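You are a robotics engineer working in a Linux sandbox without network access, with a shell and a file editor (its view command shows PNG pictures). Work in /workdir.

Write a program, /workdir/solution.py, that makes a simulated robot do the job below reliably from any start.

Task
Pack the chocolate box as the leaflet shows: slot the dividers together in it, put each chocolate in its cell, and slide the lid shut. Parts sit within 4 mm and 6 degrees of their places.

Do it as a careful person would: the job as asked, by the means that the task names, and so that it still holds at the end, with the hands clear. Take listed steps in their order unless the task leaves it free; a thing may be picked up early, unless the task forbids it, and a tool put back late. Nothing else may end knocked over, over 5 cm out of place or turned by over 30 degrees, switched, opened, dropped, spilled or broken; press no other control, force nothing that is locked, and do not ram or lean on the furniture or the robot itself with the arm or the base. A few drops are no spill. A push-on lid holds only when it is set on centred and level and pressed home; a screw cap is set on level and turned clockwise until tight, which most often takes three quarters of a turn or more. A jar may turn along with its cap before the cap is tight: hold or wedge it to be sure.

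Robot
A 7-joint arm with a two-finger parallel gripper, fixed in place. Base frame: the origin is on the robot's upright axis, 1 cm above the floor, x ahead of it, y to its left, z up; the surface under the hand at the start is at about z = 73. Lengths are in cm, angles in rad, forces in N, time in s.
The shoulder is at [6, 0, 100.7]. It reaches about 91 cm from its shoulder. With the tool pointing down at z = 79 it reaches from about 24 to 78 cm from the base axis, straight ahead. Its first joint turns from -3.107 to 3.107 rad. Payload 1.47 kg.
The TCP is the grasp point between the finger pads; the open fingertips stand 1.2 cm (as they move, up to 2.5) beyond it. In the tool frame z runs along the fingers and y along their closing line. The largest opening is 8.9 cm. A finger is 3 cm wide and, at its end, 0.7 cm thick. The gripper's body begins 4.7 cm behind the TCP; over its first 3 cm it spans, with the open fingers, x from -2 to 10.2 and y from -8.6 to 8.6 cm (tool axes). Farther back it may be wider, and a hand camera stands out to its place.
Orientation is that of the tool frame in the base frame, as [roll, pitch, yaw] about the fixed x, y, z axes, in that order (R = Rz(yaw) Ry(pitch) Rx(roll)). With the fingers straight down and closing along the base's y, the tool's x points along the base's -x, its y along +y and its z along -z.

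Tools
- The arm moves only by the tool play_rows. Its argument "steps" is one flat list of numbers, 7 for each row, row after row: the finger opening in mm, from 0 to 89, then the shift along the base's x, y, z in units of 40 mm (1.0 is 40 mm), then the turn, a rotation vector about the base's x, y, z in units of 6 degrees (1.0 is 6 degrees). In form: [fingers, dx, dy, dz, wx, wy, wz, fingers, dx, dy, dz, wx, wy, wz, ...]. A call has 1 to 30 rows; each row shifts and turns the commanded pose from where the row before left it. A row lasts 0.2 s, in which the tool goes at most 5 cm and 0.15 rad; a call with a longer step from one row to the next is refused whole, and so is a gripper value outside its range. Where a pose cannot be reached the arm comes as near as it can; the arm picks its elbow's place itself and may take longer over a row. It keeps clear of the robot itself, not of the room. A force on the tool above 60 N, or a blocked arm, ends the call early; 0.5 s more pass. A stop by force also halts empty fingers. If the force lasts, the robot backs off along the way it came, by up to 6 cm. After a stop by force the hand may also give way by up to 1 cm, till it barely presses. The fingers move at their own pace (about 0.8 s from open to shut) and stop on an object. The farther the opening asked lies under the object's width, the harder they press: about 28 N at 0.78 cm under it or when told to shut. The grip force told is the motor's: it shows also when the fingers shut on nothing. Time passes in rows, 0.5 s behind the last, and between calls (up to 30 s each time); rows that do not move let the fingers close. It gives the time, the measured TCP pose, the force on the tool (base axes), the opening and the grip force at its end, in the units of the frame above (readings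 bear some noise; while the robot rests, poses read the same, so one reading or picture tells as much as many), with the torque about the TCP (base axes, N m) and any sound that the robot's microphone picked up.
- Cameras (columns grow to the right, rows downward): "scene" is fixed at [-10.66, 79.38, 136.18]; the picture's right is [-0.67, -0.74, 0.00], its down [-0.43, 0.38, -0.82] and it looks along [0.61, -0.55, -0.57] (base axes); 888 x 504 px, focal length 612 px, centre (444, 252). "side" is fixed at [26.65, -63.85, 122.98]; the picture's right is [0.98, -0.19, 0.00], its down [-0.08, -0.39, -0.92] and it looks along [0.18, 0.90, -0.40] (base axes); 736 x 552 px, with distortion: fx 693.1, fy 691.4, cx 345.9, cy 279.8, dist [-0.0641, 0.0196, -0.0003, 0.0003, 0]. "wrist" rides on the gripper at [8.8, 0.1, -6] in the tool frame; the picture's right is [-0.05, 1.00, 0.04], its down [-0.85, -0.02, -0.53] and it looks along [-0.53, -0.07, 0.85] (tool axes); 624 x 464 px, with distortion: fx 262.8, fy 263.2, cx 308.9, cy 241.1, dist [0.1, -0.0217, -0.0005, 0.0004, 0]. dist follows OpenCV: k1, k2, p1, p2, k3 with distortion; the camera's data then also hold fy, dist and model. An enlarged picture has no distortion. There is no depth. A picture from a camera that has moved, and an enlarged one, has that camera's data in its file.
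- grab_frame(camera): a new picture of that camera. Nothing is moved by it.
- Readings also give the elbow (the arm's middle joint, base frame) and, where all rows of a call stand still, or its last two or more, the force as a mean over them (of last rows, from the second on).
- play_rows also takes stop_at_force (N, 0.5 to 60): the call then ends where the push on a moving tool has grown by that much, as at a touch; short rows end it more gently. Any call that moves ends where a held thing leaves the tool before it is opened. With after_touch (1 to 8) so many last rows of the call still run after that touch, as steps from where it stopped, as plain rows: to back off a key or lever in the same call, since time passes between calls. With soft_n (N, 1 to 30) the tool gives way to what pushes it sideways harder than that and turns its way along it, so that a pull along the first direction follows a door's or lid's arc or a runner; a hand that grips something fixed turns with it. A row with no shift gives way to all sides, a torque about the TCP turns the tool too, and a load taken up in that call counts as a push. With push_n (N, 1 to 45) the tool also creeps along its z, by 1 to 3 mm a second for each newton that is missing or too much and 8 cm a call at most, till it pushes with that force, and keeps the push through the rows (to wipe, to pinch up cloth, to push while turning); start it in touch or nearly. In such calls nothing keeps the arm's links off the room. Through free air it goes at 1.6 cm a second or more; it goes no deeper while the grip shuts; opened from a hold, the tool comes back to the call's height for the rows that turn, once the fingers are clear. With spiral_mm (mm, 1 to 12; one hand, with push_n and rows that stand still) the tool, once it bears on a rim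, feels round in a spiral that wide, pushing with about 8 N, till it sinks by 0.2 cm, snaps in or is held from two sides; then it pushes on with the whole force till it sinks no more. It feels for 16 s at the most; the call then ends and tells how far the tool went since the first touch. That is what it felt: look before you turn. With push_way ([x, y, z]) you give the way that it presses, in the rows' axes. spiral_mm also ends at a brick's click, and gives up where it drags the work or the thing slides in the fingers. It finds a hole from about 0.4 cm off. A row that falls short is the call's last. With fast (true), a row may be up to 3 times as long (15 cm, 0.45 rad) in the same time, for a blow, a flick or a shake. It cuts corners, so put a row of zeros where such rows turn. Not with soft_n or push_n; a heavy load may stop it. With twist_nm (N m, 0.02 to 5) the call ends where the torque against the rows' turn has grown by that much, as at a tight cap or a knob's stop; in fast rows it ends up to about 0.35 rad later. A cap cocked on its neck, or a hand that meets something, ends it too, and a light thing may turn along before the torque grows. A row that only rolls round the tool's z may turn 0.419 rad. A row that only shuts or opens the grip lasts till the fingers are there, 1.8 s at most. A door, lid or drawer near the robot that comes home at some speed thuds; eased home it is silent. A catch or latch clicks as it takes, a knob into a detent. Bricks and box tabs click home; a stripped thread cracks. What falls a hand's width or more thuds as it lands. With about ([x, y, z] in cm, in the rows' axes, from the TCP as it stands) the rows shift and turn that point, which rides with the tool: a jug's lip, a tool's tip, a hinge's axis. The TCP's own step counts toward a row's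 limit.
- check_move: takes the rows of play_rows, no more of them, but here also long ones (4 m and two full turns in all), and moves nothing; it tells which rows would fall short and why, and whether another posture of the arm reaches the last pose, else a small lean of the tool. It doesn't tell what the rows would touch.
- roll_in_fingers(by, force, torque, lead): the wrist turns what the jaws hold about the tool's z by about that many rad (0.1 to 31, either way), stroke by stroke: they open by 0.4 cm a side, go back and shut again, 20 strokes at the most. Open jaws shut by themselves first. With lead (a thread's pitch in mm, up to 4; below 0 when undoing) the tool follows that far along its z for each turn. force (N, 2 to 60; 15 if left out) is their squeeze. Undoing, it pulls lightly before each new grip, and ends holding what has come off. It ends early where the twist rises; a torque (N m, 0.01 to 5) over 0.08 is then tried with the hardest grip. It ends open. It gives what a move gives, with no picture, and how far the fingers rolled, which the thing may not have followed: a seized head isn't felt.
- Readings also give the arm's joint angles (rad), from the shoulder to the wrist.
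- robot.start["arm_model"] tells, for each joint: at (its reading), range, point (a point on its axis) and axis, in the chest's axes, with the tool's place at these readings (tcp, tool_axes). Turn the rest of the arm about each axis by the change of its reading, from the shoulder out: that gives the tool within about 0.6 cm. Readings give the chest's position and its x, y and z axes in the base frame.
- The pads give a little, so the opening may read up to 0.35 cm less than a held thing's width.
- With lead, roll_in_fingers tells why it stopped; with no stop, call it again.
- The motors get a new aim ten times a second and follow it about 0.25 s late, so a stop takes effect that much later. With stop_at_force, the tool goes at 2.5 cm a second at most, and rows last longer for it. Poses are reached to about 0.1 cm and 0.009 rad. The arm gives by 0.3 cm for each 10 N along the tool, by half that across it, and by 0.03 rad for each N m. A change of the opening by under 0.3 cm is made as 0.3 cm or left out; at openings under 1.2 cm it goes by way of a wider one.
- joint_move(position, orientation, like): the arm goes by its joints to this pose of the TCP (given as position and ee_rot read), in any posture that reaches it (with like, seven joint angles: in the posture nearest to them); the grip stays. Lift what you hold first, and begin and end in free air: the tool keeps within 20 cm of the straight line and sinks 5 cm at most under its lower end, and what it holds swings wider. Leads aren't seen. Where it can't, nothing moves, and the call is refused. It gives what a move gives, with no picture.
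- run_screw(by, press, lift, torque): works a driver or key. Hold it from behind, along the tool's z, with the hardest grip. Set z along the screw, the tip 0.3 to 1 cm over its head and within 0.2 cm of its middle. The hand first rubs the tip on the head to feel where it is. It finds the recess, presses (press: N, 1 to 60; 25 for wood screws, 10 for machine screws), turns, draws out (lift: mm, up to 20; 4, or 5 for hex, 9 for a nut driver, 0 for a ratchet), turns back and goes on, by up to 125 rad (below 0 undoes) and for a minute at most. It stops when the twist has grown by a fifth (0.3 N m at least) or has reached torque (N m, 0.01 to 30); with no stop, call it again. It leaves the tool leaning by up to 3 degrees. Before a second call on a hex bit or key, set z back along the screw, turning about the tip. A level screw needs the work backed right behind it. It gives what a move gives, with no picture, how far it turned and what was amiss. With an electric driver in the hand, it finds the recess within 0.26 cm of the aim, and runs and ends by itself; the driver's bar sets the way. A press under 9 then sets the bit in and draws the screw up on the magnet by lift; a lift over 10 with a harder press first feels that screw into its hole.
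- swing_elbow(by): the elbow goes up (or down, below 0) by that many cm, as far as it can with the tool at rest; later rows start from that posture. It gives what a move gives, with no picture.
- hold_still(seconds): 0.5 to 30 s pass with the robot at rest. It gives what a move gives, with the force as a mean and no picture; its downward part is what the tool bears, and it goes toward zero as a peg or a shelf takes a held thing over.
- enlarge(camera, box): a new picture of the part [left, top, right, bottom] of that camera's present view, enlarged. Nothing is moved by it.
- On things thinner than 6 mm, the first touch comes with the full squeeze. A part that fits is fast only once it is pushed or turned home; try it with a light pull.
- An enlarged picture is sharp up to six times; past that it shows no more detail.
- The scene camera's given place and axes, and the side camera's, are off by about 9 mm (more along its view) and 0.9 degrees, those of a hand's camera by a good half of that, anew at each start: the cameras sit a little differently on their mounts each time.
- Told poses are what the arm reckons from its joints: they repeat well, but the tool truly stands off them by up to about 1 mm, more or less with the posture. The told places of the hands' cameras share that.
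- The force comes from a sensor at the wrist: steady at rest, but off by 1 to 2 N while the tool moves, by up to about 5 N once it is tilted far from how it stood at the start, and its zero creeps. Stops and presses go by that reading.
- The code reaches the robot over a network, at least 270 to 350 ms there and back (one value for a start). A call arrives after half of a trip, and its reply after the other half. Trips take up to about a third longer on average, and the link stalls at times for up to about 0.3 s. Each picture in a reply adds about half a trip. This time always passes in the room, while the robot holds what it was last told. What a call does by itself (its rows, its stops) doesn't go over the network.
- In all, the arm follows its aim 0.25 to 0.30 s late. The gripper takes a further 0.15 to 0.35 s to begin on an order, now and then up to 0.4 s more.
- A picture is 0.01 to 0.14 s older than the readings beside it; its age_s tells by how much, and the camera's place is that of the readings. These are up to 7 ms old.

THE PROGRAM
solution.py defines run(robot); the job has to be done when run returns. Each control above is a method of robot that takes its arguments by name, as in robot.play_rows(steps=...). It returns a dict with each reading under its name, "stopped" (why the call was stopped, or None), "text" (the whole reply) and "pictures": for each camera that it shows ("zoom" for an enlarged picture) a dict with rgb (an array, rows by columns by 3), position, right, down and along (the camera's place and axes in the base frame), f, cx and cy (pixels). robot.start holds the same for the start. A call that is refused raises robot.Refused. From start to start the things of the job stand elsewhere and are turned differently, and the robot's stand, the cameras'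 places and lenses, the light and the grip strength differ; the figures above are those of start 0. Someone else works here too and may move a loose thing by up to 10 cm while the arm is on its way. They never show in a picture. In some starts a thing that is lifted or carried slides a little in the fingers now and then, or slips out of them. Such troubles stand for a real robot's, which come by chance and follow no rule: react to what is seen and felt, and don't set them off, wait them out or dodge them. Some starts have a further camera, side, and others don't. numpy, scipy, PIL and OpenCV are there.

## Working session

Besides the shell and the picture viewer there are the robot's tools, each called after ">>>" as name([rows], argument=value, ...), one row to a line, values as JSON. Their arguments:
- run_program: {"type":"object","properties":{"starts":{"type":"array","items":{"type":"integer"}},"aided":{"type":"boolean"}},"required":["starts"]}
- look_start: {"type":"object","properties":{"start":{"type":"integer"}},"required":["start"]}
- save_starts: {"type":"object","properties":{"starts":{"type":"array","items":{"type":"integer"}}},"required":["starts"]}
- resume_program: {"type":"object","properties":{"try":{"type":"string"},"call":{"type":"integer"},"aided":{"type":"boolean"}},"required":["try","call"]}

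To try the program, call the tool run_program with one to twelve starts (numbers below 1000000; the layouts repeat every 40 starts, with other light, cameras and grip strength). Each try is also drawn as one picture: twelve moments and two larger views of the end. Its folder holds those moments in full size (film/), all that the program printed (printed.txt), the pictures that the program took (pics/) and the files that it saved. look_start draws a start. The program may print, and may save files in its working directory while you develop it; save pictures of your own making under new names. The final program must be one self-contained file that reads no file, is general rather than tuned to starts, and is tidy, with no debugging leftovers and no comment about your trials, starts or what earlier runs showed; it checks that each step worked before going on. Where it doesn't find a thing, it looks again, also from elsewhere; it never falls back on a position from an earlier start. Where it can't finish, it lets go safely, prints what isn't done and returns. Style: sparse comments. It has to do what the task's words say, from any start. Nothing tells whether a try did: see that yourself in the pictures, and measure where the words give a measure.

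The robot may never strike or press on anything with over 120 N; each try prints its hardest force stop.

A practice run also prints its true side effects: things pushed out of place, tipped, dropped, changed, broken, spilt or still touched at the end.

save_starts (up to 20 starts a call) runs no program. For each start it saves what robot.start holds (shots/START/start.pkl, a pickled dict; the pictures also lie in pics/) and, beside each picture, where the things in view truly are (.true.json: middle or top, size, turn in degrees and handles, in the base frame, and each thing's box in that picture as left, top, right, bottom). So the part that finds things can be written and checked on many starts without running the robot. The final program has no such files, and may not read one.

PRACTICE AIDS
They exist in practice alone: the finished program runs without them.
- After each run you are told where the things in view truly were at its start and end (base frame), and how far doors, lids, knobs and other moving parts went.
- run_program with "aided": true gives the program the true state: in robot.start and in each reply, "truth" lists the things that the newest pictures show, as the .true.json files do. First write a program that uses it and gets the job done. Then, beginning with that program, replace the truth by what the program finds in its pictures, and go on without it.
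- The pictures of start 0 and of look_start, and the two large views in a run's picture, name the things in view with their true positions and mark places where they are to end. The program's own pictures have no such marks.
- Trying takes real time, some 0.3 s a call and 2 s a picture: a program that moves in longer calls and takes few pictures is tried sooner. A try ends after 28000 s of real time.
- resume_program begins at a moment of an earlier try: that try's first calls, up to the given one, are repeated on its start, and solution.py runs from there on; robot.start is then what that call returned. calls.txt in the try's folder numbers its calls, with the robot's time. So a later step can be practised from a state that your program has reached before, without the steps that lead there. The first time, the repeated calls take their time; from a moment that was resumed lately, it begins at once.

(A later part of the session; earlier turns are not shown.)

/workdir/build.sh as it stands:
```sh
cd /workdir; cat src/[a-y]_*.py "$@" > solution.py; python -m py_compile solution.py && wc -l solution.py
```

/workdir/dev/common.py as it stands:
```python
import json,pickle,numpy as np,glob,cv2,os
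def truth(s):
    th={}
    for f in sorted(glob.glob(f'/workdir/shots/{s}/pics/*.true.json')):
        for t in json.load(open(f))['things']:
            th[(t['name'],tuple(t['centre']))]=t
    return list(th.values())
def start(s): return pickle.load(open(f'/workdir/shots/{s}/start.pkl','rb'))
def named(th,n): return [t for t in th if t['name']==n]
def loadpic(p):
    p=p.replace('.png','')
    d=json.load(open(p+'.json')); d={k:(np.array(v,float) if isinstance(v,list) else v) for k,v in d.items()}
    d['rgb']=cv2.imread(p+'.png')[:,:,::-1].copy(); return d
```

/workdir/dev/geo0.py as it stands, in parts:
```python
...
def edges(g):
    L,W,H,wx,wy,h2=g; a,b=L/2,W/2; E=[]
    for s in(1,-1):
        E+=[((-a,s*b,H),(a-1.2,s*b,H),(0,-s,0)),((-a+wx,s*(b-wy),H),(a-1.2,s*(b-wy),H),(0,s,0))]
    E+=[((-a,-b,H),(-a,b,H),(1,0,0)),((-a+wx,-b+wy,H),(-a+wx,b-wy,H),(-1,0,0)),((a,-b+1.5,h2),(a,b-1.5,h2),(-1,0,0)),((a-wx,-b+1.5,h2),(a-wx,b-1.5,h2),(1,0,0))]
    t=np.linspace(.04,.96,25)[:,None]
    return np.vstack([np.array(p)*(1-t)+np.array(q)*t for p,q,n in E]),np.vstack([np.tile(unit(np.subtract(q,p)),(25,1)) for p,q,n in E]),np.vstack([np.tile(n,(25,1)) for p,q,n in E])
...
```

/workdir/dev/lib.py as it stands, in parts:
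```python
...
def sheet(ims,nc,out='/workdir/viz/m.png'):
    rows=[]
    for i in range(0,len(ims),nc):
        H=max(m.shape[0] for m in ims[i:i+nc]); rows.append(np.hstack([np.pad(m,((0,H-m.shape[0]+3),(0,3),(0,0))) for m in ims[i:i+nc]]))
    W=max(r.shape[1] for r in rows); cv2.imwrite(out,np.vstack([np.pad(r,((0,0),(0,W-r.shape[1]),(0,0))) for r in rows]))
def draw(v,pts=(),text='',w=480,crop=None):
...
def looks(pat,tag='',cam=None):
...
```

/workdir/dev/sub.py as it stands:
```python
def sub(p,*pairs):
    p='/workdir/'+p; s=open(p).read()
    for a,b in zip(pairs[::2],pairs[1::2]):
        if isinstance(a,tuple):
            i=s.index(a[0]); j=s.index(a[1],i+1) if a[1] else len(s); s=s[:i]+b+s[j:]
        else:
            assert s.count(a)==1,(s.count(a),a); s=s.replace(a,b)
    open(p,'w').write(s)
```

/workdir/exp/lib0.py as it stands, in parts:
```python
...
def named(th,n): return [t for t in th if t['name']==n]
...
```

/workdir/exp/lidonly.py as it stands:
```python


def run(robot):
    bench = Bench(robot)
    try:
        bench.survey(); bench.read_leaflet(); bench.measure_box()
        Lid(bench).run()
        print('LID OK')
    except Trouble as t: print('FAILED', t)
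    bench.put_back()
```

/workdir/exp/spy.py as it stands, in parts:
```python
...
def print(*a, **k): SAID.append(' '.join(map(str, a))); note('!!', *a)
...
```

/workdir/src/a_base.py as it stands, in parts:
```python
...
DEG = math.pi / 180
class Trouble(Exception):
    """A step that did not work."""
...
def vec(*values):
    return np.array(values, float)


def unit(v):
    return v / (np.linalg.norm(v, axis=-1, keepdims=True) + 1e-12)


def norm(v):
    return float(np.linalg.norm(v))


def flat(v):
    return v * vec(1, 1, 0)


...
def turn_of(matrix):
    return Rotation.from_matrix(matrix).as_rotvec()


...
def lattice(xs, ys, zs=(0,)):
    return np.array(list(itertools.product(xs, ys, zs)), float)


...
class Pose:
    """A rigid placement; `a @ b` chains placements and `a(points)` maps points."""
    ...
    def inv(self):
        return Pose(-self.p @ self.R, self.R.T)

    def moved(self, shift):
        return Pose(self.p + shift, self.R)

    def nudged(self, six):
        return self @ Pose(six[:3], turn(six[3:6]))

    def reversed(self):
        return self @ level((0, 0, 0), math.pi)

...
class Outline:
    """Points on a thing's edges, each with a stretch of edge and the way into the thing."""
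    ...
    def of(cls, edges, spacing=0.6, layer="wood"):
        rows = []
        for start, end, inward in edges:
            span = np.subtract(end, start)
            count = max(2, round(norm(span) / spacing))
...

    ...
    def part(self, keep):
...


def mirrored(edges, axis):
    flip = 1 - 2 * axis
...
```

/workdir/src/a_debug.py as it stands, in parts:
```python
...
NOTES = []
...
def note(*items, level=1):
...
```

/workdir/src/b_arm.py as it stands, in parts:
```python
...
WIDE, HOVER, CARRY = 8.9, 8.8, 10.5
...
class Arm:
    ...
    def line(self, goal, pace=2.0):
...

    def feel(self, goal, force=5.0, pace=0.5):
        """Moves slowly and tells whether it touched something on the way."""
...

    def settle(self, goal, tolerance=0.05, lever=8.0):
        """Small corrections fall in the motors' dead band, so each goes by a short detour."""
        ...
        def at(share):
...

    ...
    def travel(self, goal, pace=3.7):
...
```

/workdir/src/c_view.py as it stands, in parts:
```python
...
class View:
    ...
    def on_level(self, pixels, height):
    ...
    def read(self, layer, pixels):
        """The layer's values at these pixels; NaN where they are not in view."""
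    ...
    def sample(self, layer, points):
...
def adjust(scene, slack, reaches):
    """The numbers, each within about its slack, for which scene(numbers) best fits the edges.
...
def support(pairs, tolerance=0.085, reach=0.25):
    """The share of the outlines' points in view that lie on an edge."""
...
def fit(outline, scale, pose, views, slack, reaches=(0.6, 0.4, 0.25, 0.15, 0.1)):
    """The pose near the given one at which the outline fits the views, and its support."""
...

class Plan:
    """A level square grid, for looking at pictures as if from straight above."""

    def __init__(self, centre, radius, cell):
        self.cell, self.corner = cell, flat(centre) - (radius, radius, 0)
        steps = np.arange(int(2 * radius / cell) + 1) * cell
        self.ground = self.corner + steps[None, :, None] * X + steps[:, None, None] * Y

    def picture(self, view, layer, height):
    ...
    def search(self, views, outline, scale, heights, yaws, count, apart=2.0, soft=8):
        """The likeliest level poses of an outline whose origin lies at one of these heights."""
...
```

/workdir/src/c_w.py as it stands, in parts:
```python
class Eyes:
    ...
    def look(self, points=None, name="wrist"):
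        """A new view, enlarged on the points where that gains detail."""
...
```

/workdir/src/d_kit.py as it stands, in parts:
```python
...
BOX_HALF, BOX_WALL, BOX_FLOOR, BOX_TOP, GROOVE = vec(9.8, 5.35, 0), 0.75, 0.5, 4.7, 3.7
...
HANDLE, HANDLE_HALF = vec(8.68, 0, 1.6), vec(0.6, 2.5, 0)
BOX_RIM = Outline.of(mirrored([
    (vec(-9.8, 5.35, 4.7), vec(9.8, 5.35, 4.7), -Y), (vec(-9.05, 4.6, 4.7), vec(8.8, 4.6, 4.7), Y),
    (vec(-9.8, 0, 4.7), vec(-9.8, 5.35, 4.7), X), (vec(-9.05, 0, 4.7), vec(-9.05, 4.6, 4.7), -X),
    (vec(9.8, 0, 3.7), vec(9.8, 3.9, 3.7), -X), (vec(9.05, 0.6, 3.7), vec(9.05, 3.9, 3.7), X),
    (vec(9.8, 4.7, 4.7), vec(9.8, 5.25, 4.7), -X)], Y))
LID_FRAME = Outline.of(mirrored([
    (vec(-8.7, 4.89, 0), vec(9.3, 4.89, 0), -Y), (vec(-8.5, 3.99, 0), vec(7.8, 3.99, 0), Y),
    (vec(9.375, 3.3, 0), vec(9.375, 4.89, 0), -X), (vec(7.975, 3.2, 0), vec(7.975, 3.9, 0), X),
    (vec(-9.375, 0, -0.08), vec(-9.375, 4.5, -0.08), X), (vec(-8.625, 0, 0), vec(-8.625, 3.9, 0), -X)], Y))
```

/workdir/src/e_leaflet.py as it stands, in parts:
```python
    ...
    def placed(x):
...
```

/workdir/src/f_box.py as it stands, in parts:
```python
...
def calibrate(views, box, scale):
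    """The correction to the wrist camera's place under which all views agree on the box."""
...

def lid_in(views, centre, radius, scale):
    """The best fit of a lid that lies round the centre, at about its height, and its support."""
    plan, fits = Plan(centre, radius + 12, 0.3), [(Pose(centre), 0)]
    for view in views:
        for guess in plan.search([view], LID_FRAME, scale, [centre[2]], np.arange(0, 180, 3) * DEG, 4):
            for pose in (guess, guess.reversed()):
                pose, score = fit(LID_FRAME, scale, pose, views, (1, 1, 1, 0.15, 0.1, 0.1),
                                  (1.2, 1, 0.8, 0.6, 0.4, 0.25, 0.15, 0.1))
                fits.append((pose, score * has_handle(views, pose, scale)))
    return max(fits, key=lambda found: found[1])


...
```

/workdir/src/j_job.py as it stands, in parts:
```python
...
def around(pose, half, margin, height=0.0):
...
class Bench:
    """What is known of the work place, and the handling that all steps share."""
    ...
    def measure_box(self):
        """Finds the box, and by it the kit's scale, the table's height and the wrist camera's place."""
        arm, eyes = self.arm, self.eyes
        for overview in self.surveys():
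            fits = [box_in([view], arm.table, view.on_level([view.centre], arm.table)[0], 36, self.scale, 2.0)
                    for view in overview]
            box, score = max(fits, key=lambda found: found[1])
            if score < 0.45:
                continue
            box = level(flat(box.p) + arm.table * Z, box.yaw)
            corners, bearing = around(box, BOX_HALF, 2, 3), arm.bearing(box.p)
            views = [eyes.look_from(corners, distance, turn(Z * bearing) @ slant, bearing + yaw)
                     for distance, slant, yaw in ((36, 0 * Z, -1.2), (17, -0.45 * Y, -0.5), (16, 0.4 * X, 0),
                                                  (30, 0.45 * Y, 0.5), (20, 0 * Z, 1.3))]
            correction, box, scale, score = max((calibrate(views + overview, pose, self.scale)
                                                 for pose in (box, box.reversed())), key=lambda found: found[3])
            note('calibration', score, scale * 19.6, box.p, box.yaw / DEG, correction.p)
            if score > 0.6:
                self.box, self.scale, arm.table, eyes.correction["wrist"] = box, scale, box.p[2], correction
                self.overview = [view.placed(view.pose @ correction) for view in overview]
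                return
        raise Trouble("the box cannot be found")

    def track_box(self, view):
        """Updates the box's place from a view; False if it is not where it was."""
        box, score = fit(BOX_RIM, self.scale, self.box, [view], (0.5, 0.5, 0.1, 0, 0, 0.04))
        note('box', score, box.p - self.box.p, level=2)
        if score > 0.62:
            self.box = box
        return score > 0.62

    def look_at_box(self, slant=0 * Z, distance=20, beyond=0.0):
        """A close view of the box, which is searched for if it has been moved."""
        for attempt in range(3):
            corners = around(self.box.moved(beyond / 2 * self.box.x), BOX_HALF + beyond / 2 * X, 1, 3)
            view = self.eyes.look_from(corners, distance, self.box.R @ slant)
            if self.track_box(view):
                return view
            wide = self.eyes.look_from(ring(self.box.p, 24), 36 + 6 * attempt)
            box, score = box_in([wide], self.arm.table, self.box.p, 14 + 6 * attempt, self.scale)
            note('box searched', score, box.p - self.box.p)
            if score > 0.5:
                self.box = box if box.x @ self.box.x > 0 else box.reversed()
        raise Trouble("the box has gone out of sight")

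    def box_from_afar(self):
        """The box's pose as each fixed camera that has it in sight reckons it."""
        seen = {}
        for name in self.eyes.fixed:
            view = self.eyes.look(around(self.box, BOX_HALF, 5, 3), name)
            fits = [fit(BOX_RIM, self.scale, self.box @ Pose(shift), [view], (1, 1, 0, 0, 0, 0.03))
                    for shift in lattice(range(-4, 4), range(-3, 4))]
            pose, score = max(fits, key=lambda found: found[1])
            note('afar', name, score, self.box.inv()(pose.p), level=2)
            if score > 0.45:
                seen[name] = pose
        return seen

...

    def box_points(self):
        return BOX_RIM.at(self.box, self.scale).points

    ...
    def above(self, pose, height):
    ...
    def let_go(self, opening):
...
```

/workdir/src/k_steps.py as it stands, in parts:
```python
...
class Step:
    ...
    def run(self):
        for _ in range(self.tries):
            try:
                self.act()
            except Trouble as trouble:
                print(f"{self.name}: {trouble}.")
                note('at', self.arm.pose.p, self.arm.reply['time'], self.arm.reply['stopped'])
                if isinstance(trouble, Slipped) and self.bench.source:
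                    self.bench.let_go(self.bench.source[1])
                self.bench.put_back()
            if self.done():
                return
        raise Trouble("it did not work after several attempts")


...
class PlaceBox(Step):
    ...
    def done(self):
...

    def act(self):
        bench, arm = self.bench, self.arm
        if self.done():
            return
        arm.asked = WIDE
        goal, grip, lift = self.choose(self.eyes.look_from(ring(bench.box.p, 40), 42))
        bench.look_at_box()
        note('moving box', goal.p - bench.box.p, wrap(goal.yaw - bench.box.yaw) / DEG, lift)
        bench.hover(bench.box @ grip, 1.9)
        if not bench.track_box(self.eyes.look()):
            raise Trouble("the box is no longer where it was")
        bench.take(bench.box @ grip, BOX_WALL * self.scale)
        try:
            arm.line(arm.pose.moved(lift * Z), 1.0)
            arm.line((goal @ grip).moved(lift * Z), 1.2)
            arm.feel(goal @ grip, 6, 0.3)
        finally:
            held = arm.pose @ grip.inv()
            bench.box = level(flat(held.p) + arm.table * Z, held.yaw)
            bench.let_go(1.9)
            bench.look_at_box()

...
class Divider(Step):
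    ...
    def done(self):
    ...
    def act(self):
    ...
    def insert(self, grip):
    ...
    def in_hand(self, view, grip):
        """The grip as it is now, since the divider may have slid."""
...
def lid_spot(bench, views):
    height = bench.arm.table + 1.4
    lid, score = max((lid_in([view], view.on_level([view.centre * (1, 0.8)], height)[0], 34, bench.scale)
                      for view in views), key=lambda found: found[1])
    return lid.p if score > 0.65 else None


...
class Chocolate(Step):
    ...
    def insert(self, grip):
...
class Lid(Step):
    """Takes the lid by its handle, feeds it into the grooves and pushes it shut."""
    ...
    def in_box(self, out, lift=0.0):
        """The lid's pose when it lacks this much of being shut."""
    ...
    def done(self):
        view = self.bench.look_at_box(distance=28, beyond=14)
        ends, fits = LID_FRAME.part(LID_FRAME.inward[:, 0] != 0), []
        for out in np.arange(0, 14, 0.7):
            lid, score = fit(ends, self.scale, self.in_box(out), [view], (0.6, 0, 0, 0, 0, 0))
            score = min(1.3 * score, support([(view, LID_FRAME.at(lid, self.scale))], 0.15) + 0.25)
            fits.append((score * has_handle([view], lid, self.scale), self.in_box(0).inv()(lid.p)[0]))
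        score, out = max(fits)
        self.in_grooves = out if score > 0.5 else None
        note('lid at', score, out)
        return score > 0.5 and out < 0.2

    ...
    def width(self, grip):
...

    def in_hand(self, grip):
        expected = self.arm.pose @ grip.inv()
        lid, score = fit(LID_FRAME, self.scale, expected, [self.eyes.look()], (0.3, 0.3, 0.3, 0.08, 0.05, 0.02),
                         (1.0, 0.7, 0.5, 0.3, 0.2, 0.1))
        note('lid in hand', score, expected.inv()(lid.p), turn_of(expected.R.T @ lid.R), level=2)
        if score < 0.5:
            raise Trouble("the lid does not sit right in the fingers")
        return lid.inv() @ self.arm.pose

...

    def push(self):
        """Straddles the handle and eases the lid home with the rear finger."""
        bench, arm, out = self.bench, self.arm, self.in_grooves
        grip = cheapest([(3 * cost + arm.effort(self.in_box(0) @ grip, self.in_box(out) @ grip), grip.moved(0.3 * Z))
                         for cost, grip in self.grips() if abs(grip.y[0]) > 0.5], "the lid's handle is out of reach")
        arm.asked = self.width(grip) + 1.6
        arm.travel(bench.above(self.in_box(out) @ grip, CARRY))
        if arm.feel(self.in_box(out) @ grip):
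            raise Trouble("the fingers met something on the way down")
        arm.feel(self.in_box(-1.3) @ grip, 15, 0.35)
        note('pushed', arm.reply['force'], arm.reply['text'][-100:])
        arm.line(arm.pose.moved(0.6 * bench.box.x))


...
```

View /workdir/viz/m.png

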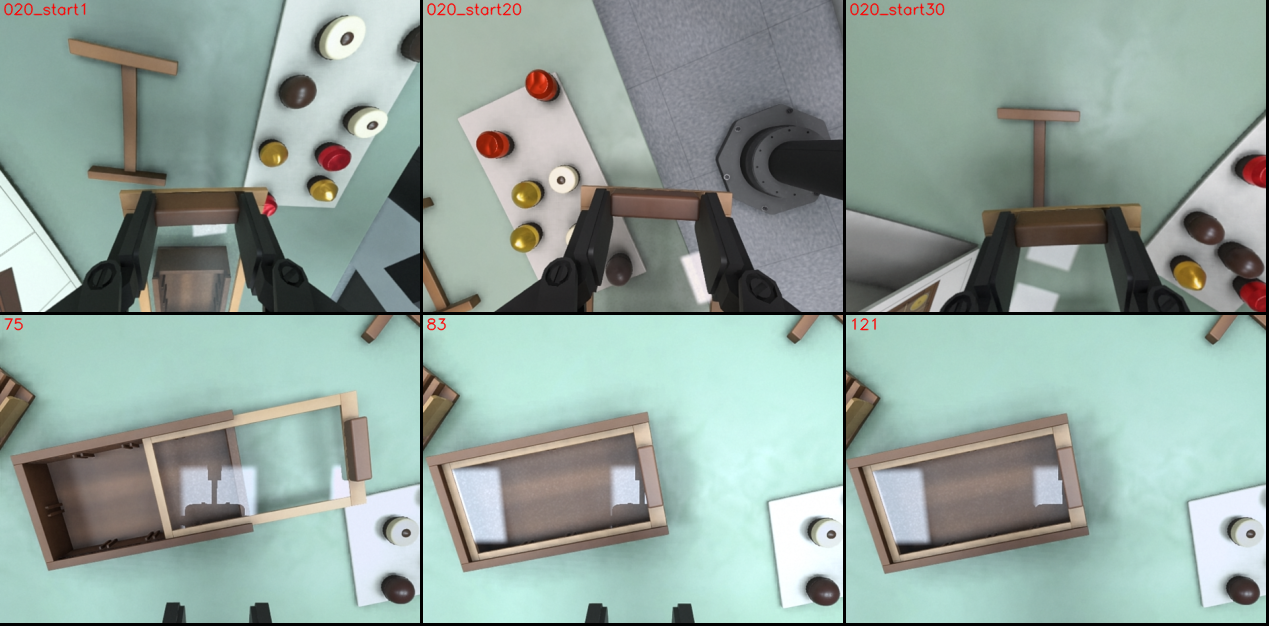

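```bash
cd /workdir/dev; cat > /tmp/a.py <<'E'
from lib import *
def register(view, box, scale):
    rim = BOX_RIM.at(box, scale)
    def scene(x, start, outline=rim): return [(view.placed(start.nudged(x)), outline)]
    plan = Plan(box.p, 17, 0.2)
    best=[]
    for guess in plan.search([view], BOX_RIM, scale, [box.p[2]], box.yaw + vec(-1,0,1)*DEG, 5, 0.4):
        start = view.pose.moved(box.p - guess.p)
        x = adjust(lambda x: scene(x, start), (1,1,1.5,.016,.016,.016), (0.4,0.3,0.2,0.15,0.1))
        best.append((support(scene(x,start)), start.nudged(x)))
    return max(best,key=lambda b:b[0]), sorted(round(b[0],2) for b in best)
ims=[]
for l in list(looks('020_start2','afar'))[:2]+list(looks('019_start22','Lid.feed','scene'))[:1]+list(looks('019_start22','Lid.feed','side'))[:1]+list(looks('019_start3','Lid.feed','scene'))[:1]+list(looks('019_start3','Lid.feed','side'))[:1]:
    t=time.time(); (s,p),a=register(l.view,l.box,l.scale); v=l.view.placed(p); print(l.run,l.cam,s,a,l.view.pose.inv()(p.p),turn_of(l.view.pose.R.T@p.R),time.time()-t)
    lid=l.box@Pose(l.scale*vec(9.8+9.375,0,4.1)+vec(.5,0,.15))
    ims.append(draw(v,[BOX_RIM.at(l.box,l.scale).points,LID_FRAME.at(lid,l.scale).points],text=l.run,w=620,crop=np.vstack([around(l.box.moved(3*l.box.x),BOX_HALF+3*X,1,h) for h in (0,5)])))
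sheet(ims,2)
E
PYTHONPATH=$PYTHONPATH:. python /tmp/a.py
```

```text
020_start2 scene 0.9946808510638298 [0.6, 0.62, 0.71, 0.77, 0.99] [0.539 1.033 0.833] [-0.011  0.003 -0.018] 0.08120894432067871
020_start2 side 0.9095744680851063 [0.51, 0.53, 0.57, 0.7, 0.91] [0.374 0.727 1.111] [ 0.006 -0.003  0.002] 0.07713055610656738
019_start22 scene 0.9787234042553191 [0.55, 0.58, 0.66, 0.86, 0.98] [-0.172  0.174  2.891] [ 0.005 -0.009 -0.001] 0.0787346363067627
019_start22 side 0.9521276595744681 [0.64, 0.66, 0.8, 0.86, 0.95] [0.167 0.167 0.01 ] [-0.008  0.003  0.011] 0.07943415641784668
019_start3 scene 0.9787234042553191 [0.51, 0.62, 0.71, 0.76, 0.98] [ 0.507  0.298 -1.61 ] [ 0.006 -0.006 -0.014] 0.07850766181945801
019_start3 side 0.8663101604278075 [0.41, 0.56, 0.57, 0.58, 0.87] [ 1.573 -0.14   1.237] [ 0.003 -0.003  0.008] 0.08042478561401367
```

View /workdir/viz/m.png

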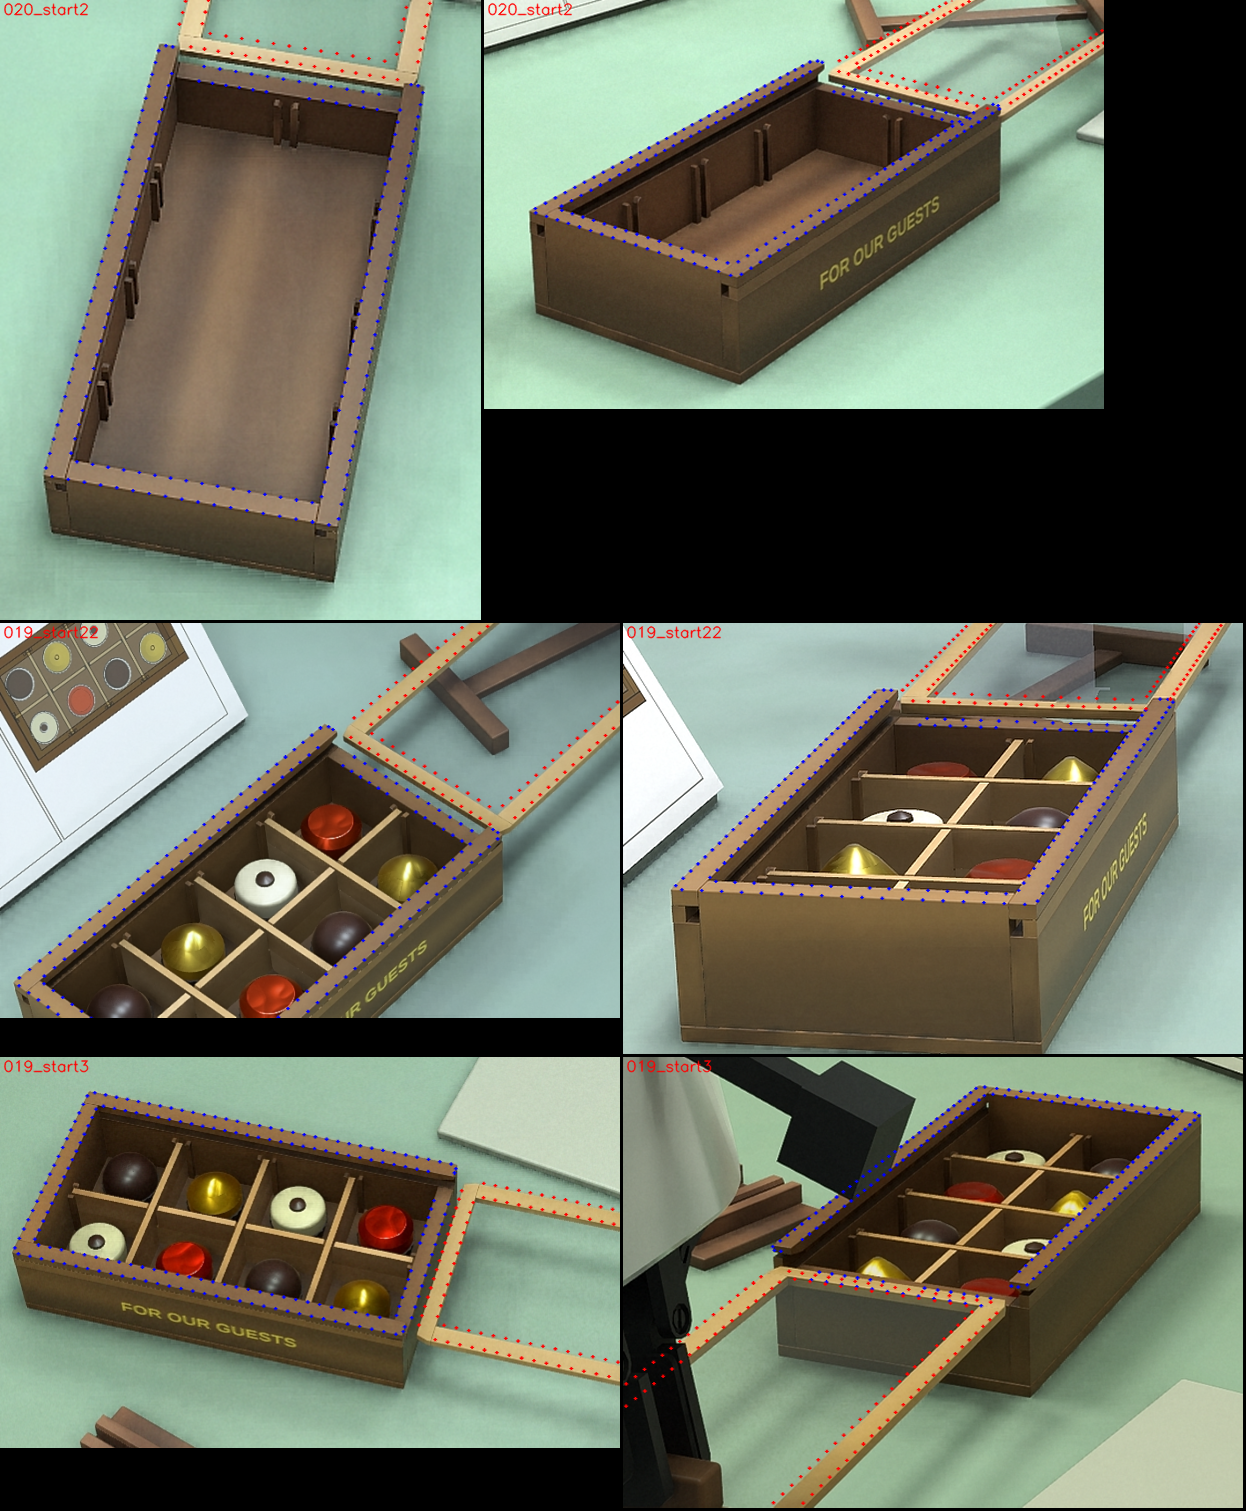

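```bash
cd /workdir && cat > /tmp/e.py <<'E'
import sys; sys.path.insert(0,'dev')
from sub import sub
sub('src/f_box.py','def lid_in(views','''def aligned(view, box, scale):
    """The camera's pose under which the view agrees with the box's pose, and its support."""
    rim, fits = BOX_RIM.at(box, scale), [(view.pose, 0)]
    for guess in Plan(box.p, 17, 0.2).search([view], BOX_RIM, scale, [box.p[2]], box.yaw + vec(-1, 0, 1) * DEG, 6, 0.4):
        start = view.pose.moved(box.p - guess.p)
        best = adjust(lambda x: [(view.placed(start.nudged(x)), rim)], (1, 1, 1.5, 0.016, 0.016, 0.016),
                      (0.4, 0.3, 0.2, 0.15, 0.1))
        fits.append((start.nudged(best), support([(view.placed(start.nudged(best)), rim)])))
    return strongest(fits)


def fit_lid(views, scale, lid, slack, edges=LID_FRAME):
    """Fits the lid about its handle, by the edges whose side faces the cameras do not see."""
    pivot = Pose(scale * flat(HANDLE))
    sights = [unit(lid.inv()(view.pose.p) - edges.points) for view in views]
    sharp = [edges.part((edges.inward * sight).sum(1) > -0.25 * sight[:, 2]) for sight in sights]

    def placed(x):
        return (lid @ pivot).nudged(x) @ pivot.inv()

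    def scene(x):
        return [(view, outline.at(placed(x), scale)) for view, outline in zip(views, sharp)]

    best = adjust(scene, slack, (0.5, 0.35, 0.25, 0.15, 0.1))
    return placed(best), support(scene(best))


def lid_in(views''')
sub('src/c_view.py','class Plan:','''def strongest(fits):
    return max(fits, key=lambda found: found[-1])


class Plan:''')
import re
for f in ('f_box','j_job','k_steps'):
    p='src/%s.py'%f; s=open(p).read()
    s=s.replace('max(fits, key=lambda found: found[1])','strongest(fits)')
    open(p,'w').write(s)
sub('src/j_job.py',('    def box_from_afar','    def box_points'),'''    def from_afar(self, names):
        corners = around(self.box.moved(4 * self.box.x), BOX_HALF + 4 * X, 4, 3)
        return [self.eyes.look(corners, name) for name in names]

    def align_cameras(self):
        """Corrects the fixed cameras' places by the box, and names those that see it."""
        eyes, names = self.eyes, []
        for name, view in zip(eyes.fixed, self.from_afar(eyes.fixed)):
            pose, score = aligned(view, self.box, self.scale)
            note('aligned', name, score, view.pose.inv()(pose.p), level=2)
            if score > 0.65:
                eyes.correction[name] = eyes.correction[name] @ view.pose.inv() @ pose
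                names.append(name)
        return names

''','''            correction, box, scale, score = max((calibrate(views + overview, pose, self.scale)
                                                 for pose in (box, box.reversed())), key=lambda found: found[3])''',
'''            correction, box, scale, score = strongest(calibrate(views + overview, pose, self.scale)
                                                      for pose in (box, box.reversed()))''')
sub('src/k_steps.py',
('        ends, fits = LID_FRAME.part','    def act(self):\n        if self.in_grooves'),'''        ends = LID_FRAME.part(LID_FRAME.inward[:, 0] != 0)
        fits = [fit_lid([view], self.scale, self.in_box(out), (0.4, 0, 0, 0, 0, 0), ends) for out in np.arange(0, 14, 0.5)]
        lid, score = strongest((lid, score * self.framed(view, lid)) for lid, score in fits)
        out = self.in_box(0).inv()(lid.p)[0]
        self.in_grooves = out if score > 0.45 else None
        note('lid at', score, out)
        return score > 0.45 and out < 0.2

    def framed(self, view, lid):
        """Near 1 where the lid's front and side bars show lighter than the box's walls."""
        def wood(pose, points):
            return view.sample(view.wood, pose(self.scale * points))

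        walls = np.nanmedian(wood(self.bench.box, lattice(range(-9, 10), (-5, 5), (BOX_TOP,))))
        bars = lattice((-8.9,), np.linspace(-4, 4, 17)), lattice(range(-8, 8), (-4.25, 4.25))
        return min(np.mean(wood(lid, bar) > 1.08 * walls) for bar in bars)

''',
('    def in_hand(self, grip):','    def push(self):'),'''    def in_hand(self, grip, cameras):
        """The grip as it is now: the wrist camera shows how the lid sits, the others how low its tip hangs."""
        lid, best = self.arm.pose @ grip.inv(), 0
        for views, slack in (([self.eyes.look()] if abs(grip.x[1]) > 0.5 else [], (0.1, 0.5, 0.3, 0.08, 0.03, 0.02)),
                             (self.bench.from_afar(cameras), (0.1, 0.1, 0.1, 0.005, 0.03, 0.008))):
            if views:
                pivot = Pose(self.scale * flat(HANDLE))
                guesses = [lid @ pivot.nudged(vec(0, 0, 0, 0, pitch * DEG, 0)) @ pivot.inv() for pitch in (0, -1, 1, -2, 2, -3.5, 3.5, -5, 5, -7)]
                seen, score = strongest(fit_lid(views, self.scale, guess, slack) for guess in guesses)
                note('lid in hand', len(views), score, lid.inv()(seen(-9 * X)) + 9 * X, turn_of(lid.R.T @ seen.R), level=2)
                lid, best = seen if score > 0.55 else lid, max(best, score)
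        if cameras and best <= 0.55:
            raise Trouble("the lid does not sit right in the fingers")
        return lid.inv() @ self.arm.pose

    def feed(self, grip):
        bench, arm = self.bench, self.arm
        arm.travel(bench.above(self.in_box(self.mouth + 1.5) @ grip, CARRY + 2), 2.5)
        arm.line(self.in_box(self.mouth + 1.5, 0.5) @ grip, 1.0)
        cameras = bench.align_cameras()
        for lift in (0.16, 0.16, 0.35, -0.03, 0.5):
            arm.line(self.in_box(self.mouth + 1.2, lift) @ grip, 1.0)
            ready = self.in_box(self.mouth + 0.5, lift)
            for _ in range(4):
                grip = self.in_hand(grip, cameras)
                if norm((arm.pose @ grip.inv())(-9 * X) - ready(-9 * X)) < 0.13:
                    break
                arm.settle(ready @ grip, 0.05, 18)
            stopped = arm.feel(arm.pose.moved(-2 * bench.box.x), 6, 0.25)
            if self.shoved(cameras) < 0.7 and not stopped:
                arm.feel(self.in_box(self.mouth - 8, 0.05) @ grip, 6, 0.5)
                self.spot = (arm.pose @ grip.inv()).p
                return bench.let_go(self.width(grip) + 1.3)
            note('!! lid blocked', lift)
        arm.line(self.in_box(self.mouth + 1) @ grip, 1.0)
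        raise Trouble("the lid does not enter the grooves")

    def shoved(self, cameras):
        """How far the box has given way, as it does when the lid misses the grooves."""
        bench, views, before = self.bench, self.bench.from_afar(cameras), self.bench.box
        if views:
            box, score = strongest(fit(BOX_RIM, self.scale, before.moved(-back * before.x), views, (0.5, 0.5, 0, 0, 0, 0.05))
                                   for back in np.arange(0, 2.2, 0.35))
            note('shoved', score, before.inv()(box.p))
            bench.box = box if score > 0.6 else before
        return (before.p - bench.box.p) @ before.x

''',"arm.reply['text'][-100:]","arm.reply['stopped']",
'''    lid, score = max((lid_in([view], view.on_level([view.centre * (1, 0.8)], height)[0], 34, bench.scale)
                      for view in views), key=lambda found: found[1])''','''    lid, score = strongest(lid_in([view], view.on_level([view.centre * (1, 0.8)], height)[0], 34, bench.scale)
                           for view in views)''')
E
python /tmp/e.py; cd dev; cat > t_lid2.py <<'E'
from lib import *
class B: pass
def fake(l):
    b=B(); b.arm=b.eyes=None; b.scale=l.scale; b.box=l.box; b.kinds=l.kinds
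    b.look_at_box=lambda *a,**k:(Bench.track_box(b,l.view),l.view)[1]
    return b
if __name__=='__main__':
  for l in looks(sys.argv[1],'Lid.done'):
    b=fake(l); s=Lid(b); s.done(); t=named(l.truth,'sliding lid')
    print(l.run,NOTES[-2][:12],NOTES[-1],[s.in_box(0).inv()(vec(*x['centre'])) for x in t])
E
python t_lid2.py 020_start2,020_start30 | head -12; python t_lid2.py 019_start22,019_start3
```

```text
020_start2 #0 box 0.97  #0 lid at 0.97 10.40 [array([10.501,  0.007,  0.587])]
020_start2 #0 box 0.77  #0 lid at 0.000 -0.34 [array([-1.031, -0.051,  0.683])]
020_start2 #0 box 0.82  #0 lid at 0.000 -0.33 [array([-1.042, -0.063,  0.682])]
020_start2 #0 box 0.80  #0 lid at 0.000 -0.34 [array([-1.07 , -0.062,  0.686])]
020_start2 #0 box 0.81  #0 lid at 0.000 0.000 [array([-1.047, -0.063,  0.682])]
020_start2 #0 box 0.81  #0 lid at 0.000 -0.33 [array([-1.041, -0.075,  0.672])]
020_start2 #0 box 0.81  #0 lid at 0.000 0.000 [array([-1.043, -0.071,  0.682])]
020_start2 #0 box 0.81  #0 lid at 0.000 0.000 [array([-1.023, -0.071,  0.688])]
020_start30 #0 box 1.00  #0 lid at 0.000 0.07 [array([27.009,  3.114, -1.762])]
020_start30 #0 box 1.00  #0 lid at 0.000 0.07 [array([27.14 ,  3.045, -1.775])]
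020_start30 #0 box 1.00  #0 lid at 0.000 0.07 [array([27.182,  3.186, -1.759])]
020_start30 #0 box 1.00  #0 lid at 0.000 0.07 [array([27.2  ,  3.201, -1.787])]
019_start22 #0 box 0.68  #0 lid at 0.59 11.15 [array([11.236,  0.044,  0.631])]
019_start22 #0 box 0.69  #0 lid at 0.62 10.20 [array([10.303,  0.055,  0.64 ])]
019_start22 #0 box 0.68  #0 lid at 0.59 10.56 [array([10.645, -0.011,  0.651])]
019_start22 #0 box 0.58  #0 lid at 0.60 10.63 [array([10.721, -0.076,  0.551])]
019_start22 #0 box 0.59  #0 lid at 0.88 10.66 [array([10.721, -0.076,  0.551])]
019_start22 #0 box 1.00  #0 lid at 0.41 13.75 [array([13.81 , -0.044,  0.513])]
019_start3 #0 box 1.00  #0 lid at 0.22 10.08 [array([10.131,  0.149,  0.5  ])]
019_start3 #0 box 0.59  #0 lid at 0.14 9.66 [array([9.689, 0.079, 0.599])]
019_start3 #0 box 0.60  #0 lid at 0.08 9.66 [array([9.689, 0.079, 0.599])]
019_start3 #0 box 1.00  #0 lid at 0.27 4.94 [array([ 4.991, -0.01 ,  0.563])]
019_start3 #0 box 0.40  #0 lid at 0.41 8.57 [array([14.313, -0.07 ,  0.563])]
019_start3 #0 box 0.40  #0 lid at 0.56 8.57 [array([14.313, -0.07 ,  0.563])]
019_start3 #0 box 1.00  #0 lid at 0.26 4.96 [array([5.032, 0.02 , 0.586])]
019_start3 #0 box 1.00  #0 lid at 0.26 4.96 [array([5.033, 0.037, 0.57 ])]
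```

```bash
cd /workdir && cat > /tmp/e.py <<'E'
import sys; sys.path.insert(0,'dev')
from sub import sub
sub('src/d_kit.py','LID_FRAME = ','''BOX_SIDES = Outline.of(mirrored([(vec(-9.8, 5.35, 4.7), vec(9.8, 5.35, 4.7), -Y)]
                                + 6 * mirrored([(vec(9.8, 4.9, 4.7), vec(9.8, 5.25, 4.7), -X)], X), Y))
LID_FRAME = ''')
sub('src/j_job.py','''        box, score = fit(BOX_RIM, self.scale, self.box, [view], (0.5, 0.5, 0.1, 0, 0, 0.04))
''','''        box, score = fit(outline, self.scale, self.box, [view], (0.5, 0.5, 0.1, 0, 0, 0.04))
''','def track_box(self, view):','def track_box(self, view, outline=BOX_RIM):',
'            if self.track_box(view):','            if self.track_box(view, BOX_SIDES if beyond else BOX_RIM):')
sub('src/j_job.py','''        box, score = fit(outline, self.scale, self.box, [view], (0.5, 0.5, 0.1, 0, 0, 0.04))
''','''        guesses = [self.box.moved(x * self.box.x) for x in (0, -0.7, 0.7, -1.4)]
        box, score = strongest(fit(outline, self.scale, guess, [view], (0.5, 0.5, 0.1, 0, 0, 0.04)) for guess in guesses)
''')
sub('src/k_steps.py',
('        ends = LID_FRAME.part','    def act(self):\n        if self.in_grooves'),'''        ends, sides = LID_FRAME.part(LID_FRAME.inward[:, 0] != 0), LID_FRAME.part(LID_FRAME.inward[:, 1] * LID_FRAME.points[:, 1] > 0)
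        fits = [fit_lid([view], self.scale, self.in_box(out), (0.4, 0.1, 0.05, 0, 0, 0.01), ends) for out in np.arange(0, 14, 0.5)]
        lid, score = strongest((lid, score * support([(view, sides.at(lid, self.scale))], 0.3, 0.4)) for lid, score in fits)
        out = self.in_box(0).inv()(lid.p)[0]
        self.in_grooves = out if score > 0.45 else None
        note('lid at', score, out)
        return score > 0.45 and out < 0.2

''')
E
python /tmp/e.py; cd dev; python t_lid2.py 020_start2,020_start30 | head -11; python t_lid2.py 019_start22,019_start3,019_start1
```

```text
020_start2 #0 box 0.97  #0 lid at 1.00 10.42 [array([10.501,  0.007,  0.587])]
020_start2 #0 box 0.94  #0 lid at 0.62 -0.02 [array([ 0.026, -0.047,  0.637])]
020_start2 #0 box 0.94  #0 lid at 0.62 -0.03 [array([ 0.031, -0.059,  0.653])]
020_start2 #0 box 0.94  #0 lid at 0.62 -0.04 [array([ 0.008, -0.059,  0.663])]
020_start2 #0 box 0.94  #0 lid at 0.62 -0.04 [array([ 0.028, -0.06 ,  0.653])]
020_start2 #0 box 0.94  #0 lid at 0.62 -0.04 [array([ 0.031, -0.071,  0.642])]
020_start2 #0 box 0.94  #0 lid at 0.62 -0.03 [array([ 0.022, -0.067,  0.65 ])]
020_start2 #0 box 0.94  #0 lid at 0.62 -0.04 [array([ 0.051, -0.067,  0.656])]
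020_start30 #0 box 1.00  #0 lid at 0.33 1.77 [array([27.009,  3.114, -1.762])]
020_start30 #0 box 1.00  #0 lid at 0.29 1.79 [array([27.14 ,  3.045, -1.775])]
020_start30 #0 box 1.00  #0 lid at 0.34 1.79 [array([27.182,  3.186, -1.759])]
019_start1 #0 box 1.00  #0 lid at 0.21 12.48 [array([30.292,  4.092, -1.774])]
019_start1 #0 box 1.00  #0 lid at 0.19 12.50 [array([30.289,  4.083, -1.781])]
019_start1 #0 box 1.00  #0 lid at 0.18 0.94 [array([30.304,  4.086, -1.773])]
019_start1 #0 box 1.00  #0 lid at 0.17 12.49 [array([30.288,  4.077, -1.766])]
019_start22 #0 box 0.75  #0 lid at 1.00 11.98 [array([12.067,  0.043,  0.635])]
019_start22 #0 box 1.00  #0 lid at 1.00 12.37 [array([12.468,  0.055,  0.646])]
019_start22 #0 box 0.75  #0 lid at 1.00 11.68 [array([11.765, -0.011,  0.654])]
019_start22 #0 box 0.76  #0 lid at 0.96 12.03 [array([12.121, -0.04 ,  0.546])]
019_start22 #0 box 0.67  #0 lid at 0.94 11.62 [array([11.684, -0.049,  0.56 ])]
019_start22 #0 box 1.00  #0 lid at 0.93 13.75 [array([13.81 , -0.044,  0.513])]
019_start3 #0 box 1.00  #0 lid at 0.97 10.08 [array([10.131,  0.149,  0.5  ])]
019_start3 #0 box 0.59  #0 lid at 0.86 9.66 [array([9.689, 0.079, 0.599])]
019_start3 #0 box 0.60  #0 lid at 0.90 9.66 [array([9.689, 0.079, 0.599])]
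019_start3 #0 box 1.00  #0 lid at 0.93 4.93 [array([ 4.991, -0.01 ,  0.563])]
019_start3 #0 box 0.43  #0 lid at 0.81 8.57 [array([14.313, -0.07 ,  0.563])]
019_start3 #0 box 0.42  #0 lid at 0.63 8.57 [array([14.313, -0.07 ,  0.563])]
019_start3 #0 box 1.00  #0 lid at 0.91 4.96 [array([5.032, 0.02 , 0.586])]
019_start3 #0 box 1.00  #0 lid at 0.93 4.96 [array([5.033, 0.037, 0.57 ])]
```

```bash
cd /workdir && cat > /tmp/e.py <<'E'
import sys; sys.path.insert(0,'dev')
from sub import sub
sub('src/j_job.py','def track_box(self, view, outline=BOX_RIM):','def track_box(self, view, outline=BOX_RIM, enough=0.62):',
'''        if score > 0.62:
            self.box = box
        return score > 0.62''','''        if score > enough:
            self.box = box
        return score > enough''',
'            if self.track_box(view, BOX_SIDES if beyond else BOX_RIM):','            if self.track_box(view, BOX_SIDES, 0.7) if beyond else self.track_box(view):')
E
python /tmp/e.py; sed -i 's/        Lid(bench).run()/        Lid.tries = 4; Lid(bench).run()/' exp/lidonly.py; bash build.sh exp/lidonly.py exp/spy.py
```

```text
1707 solution.py
```

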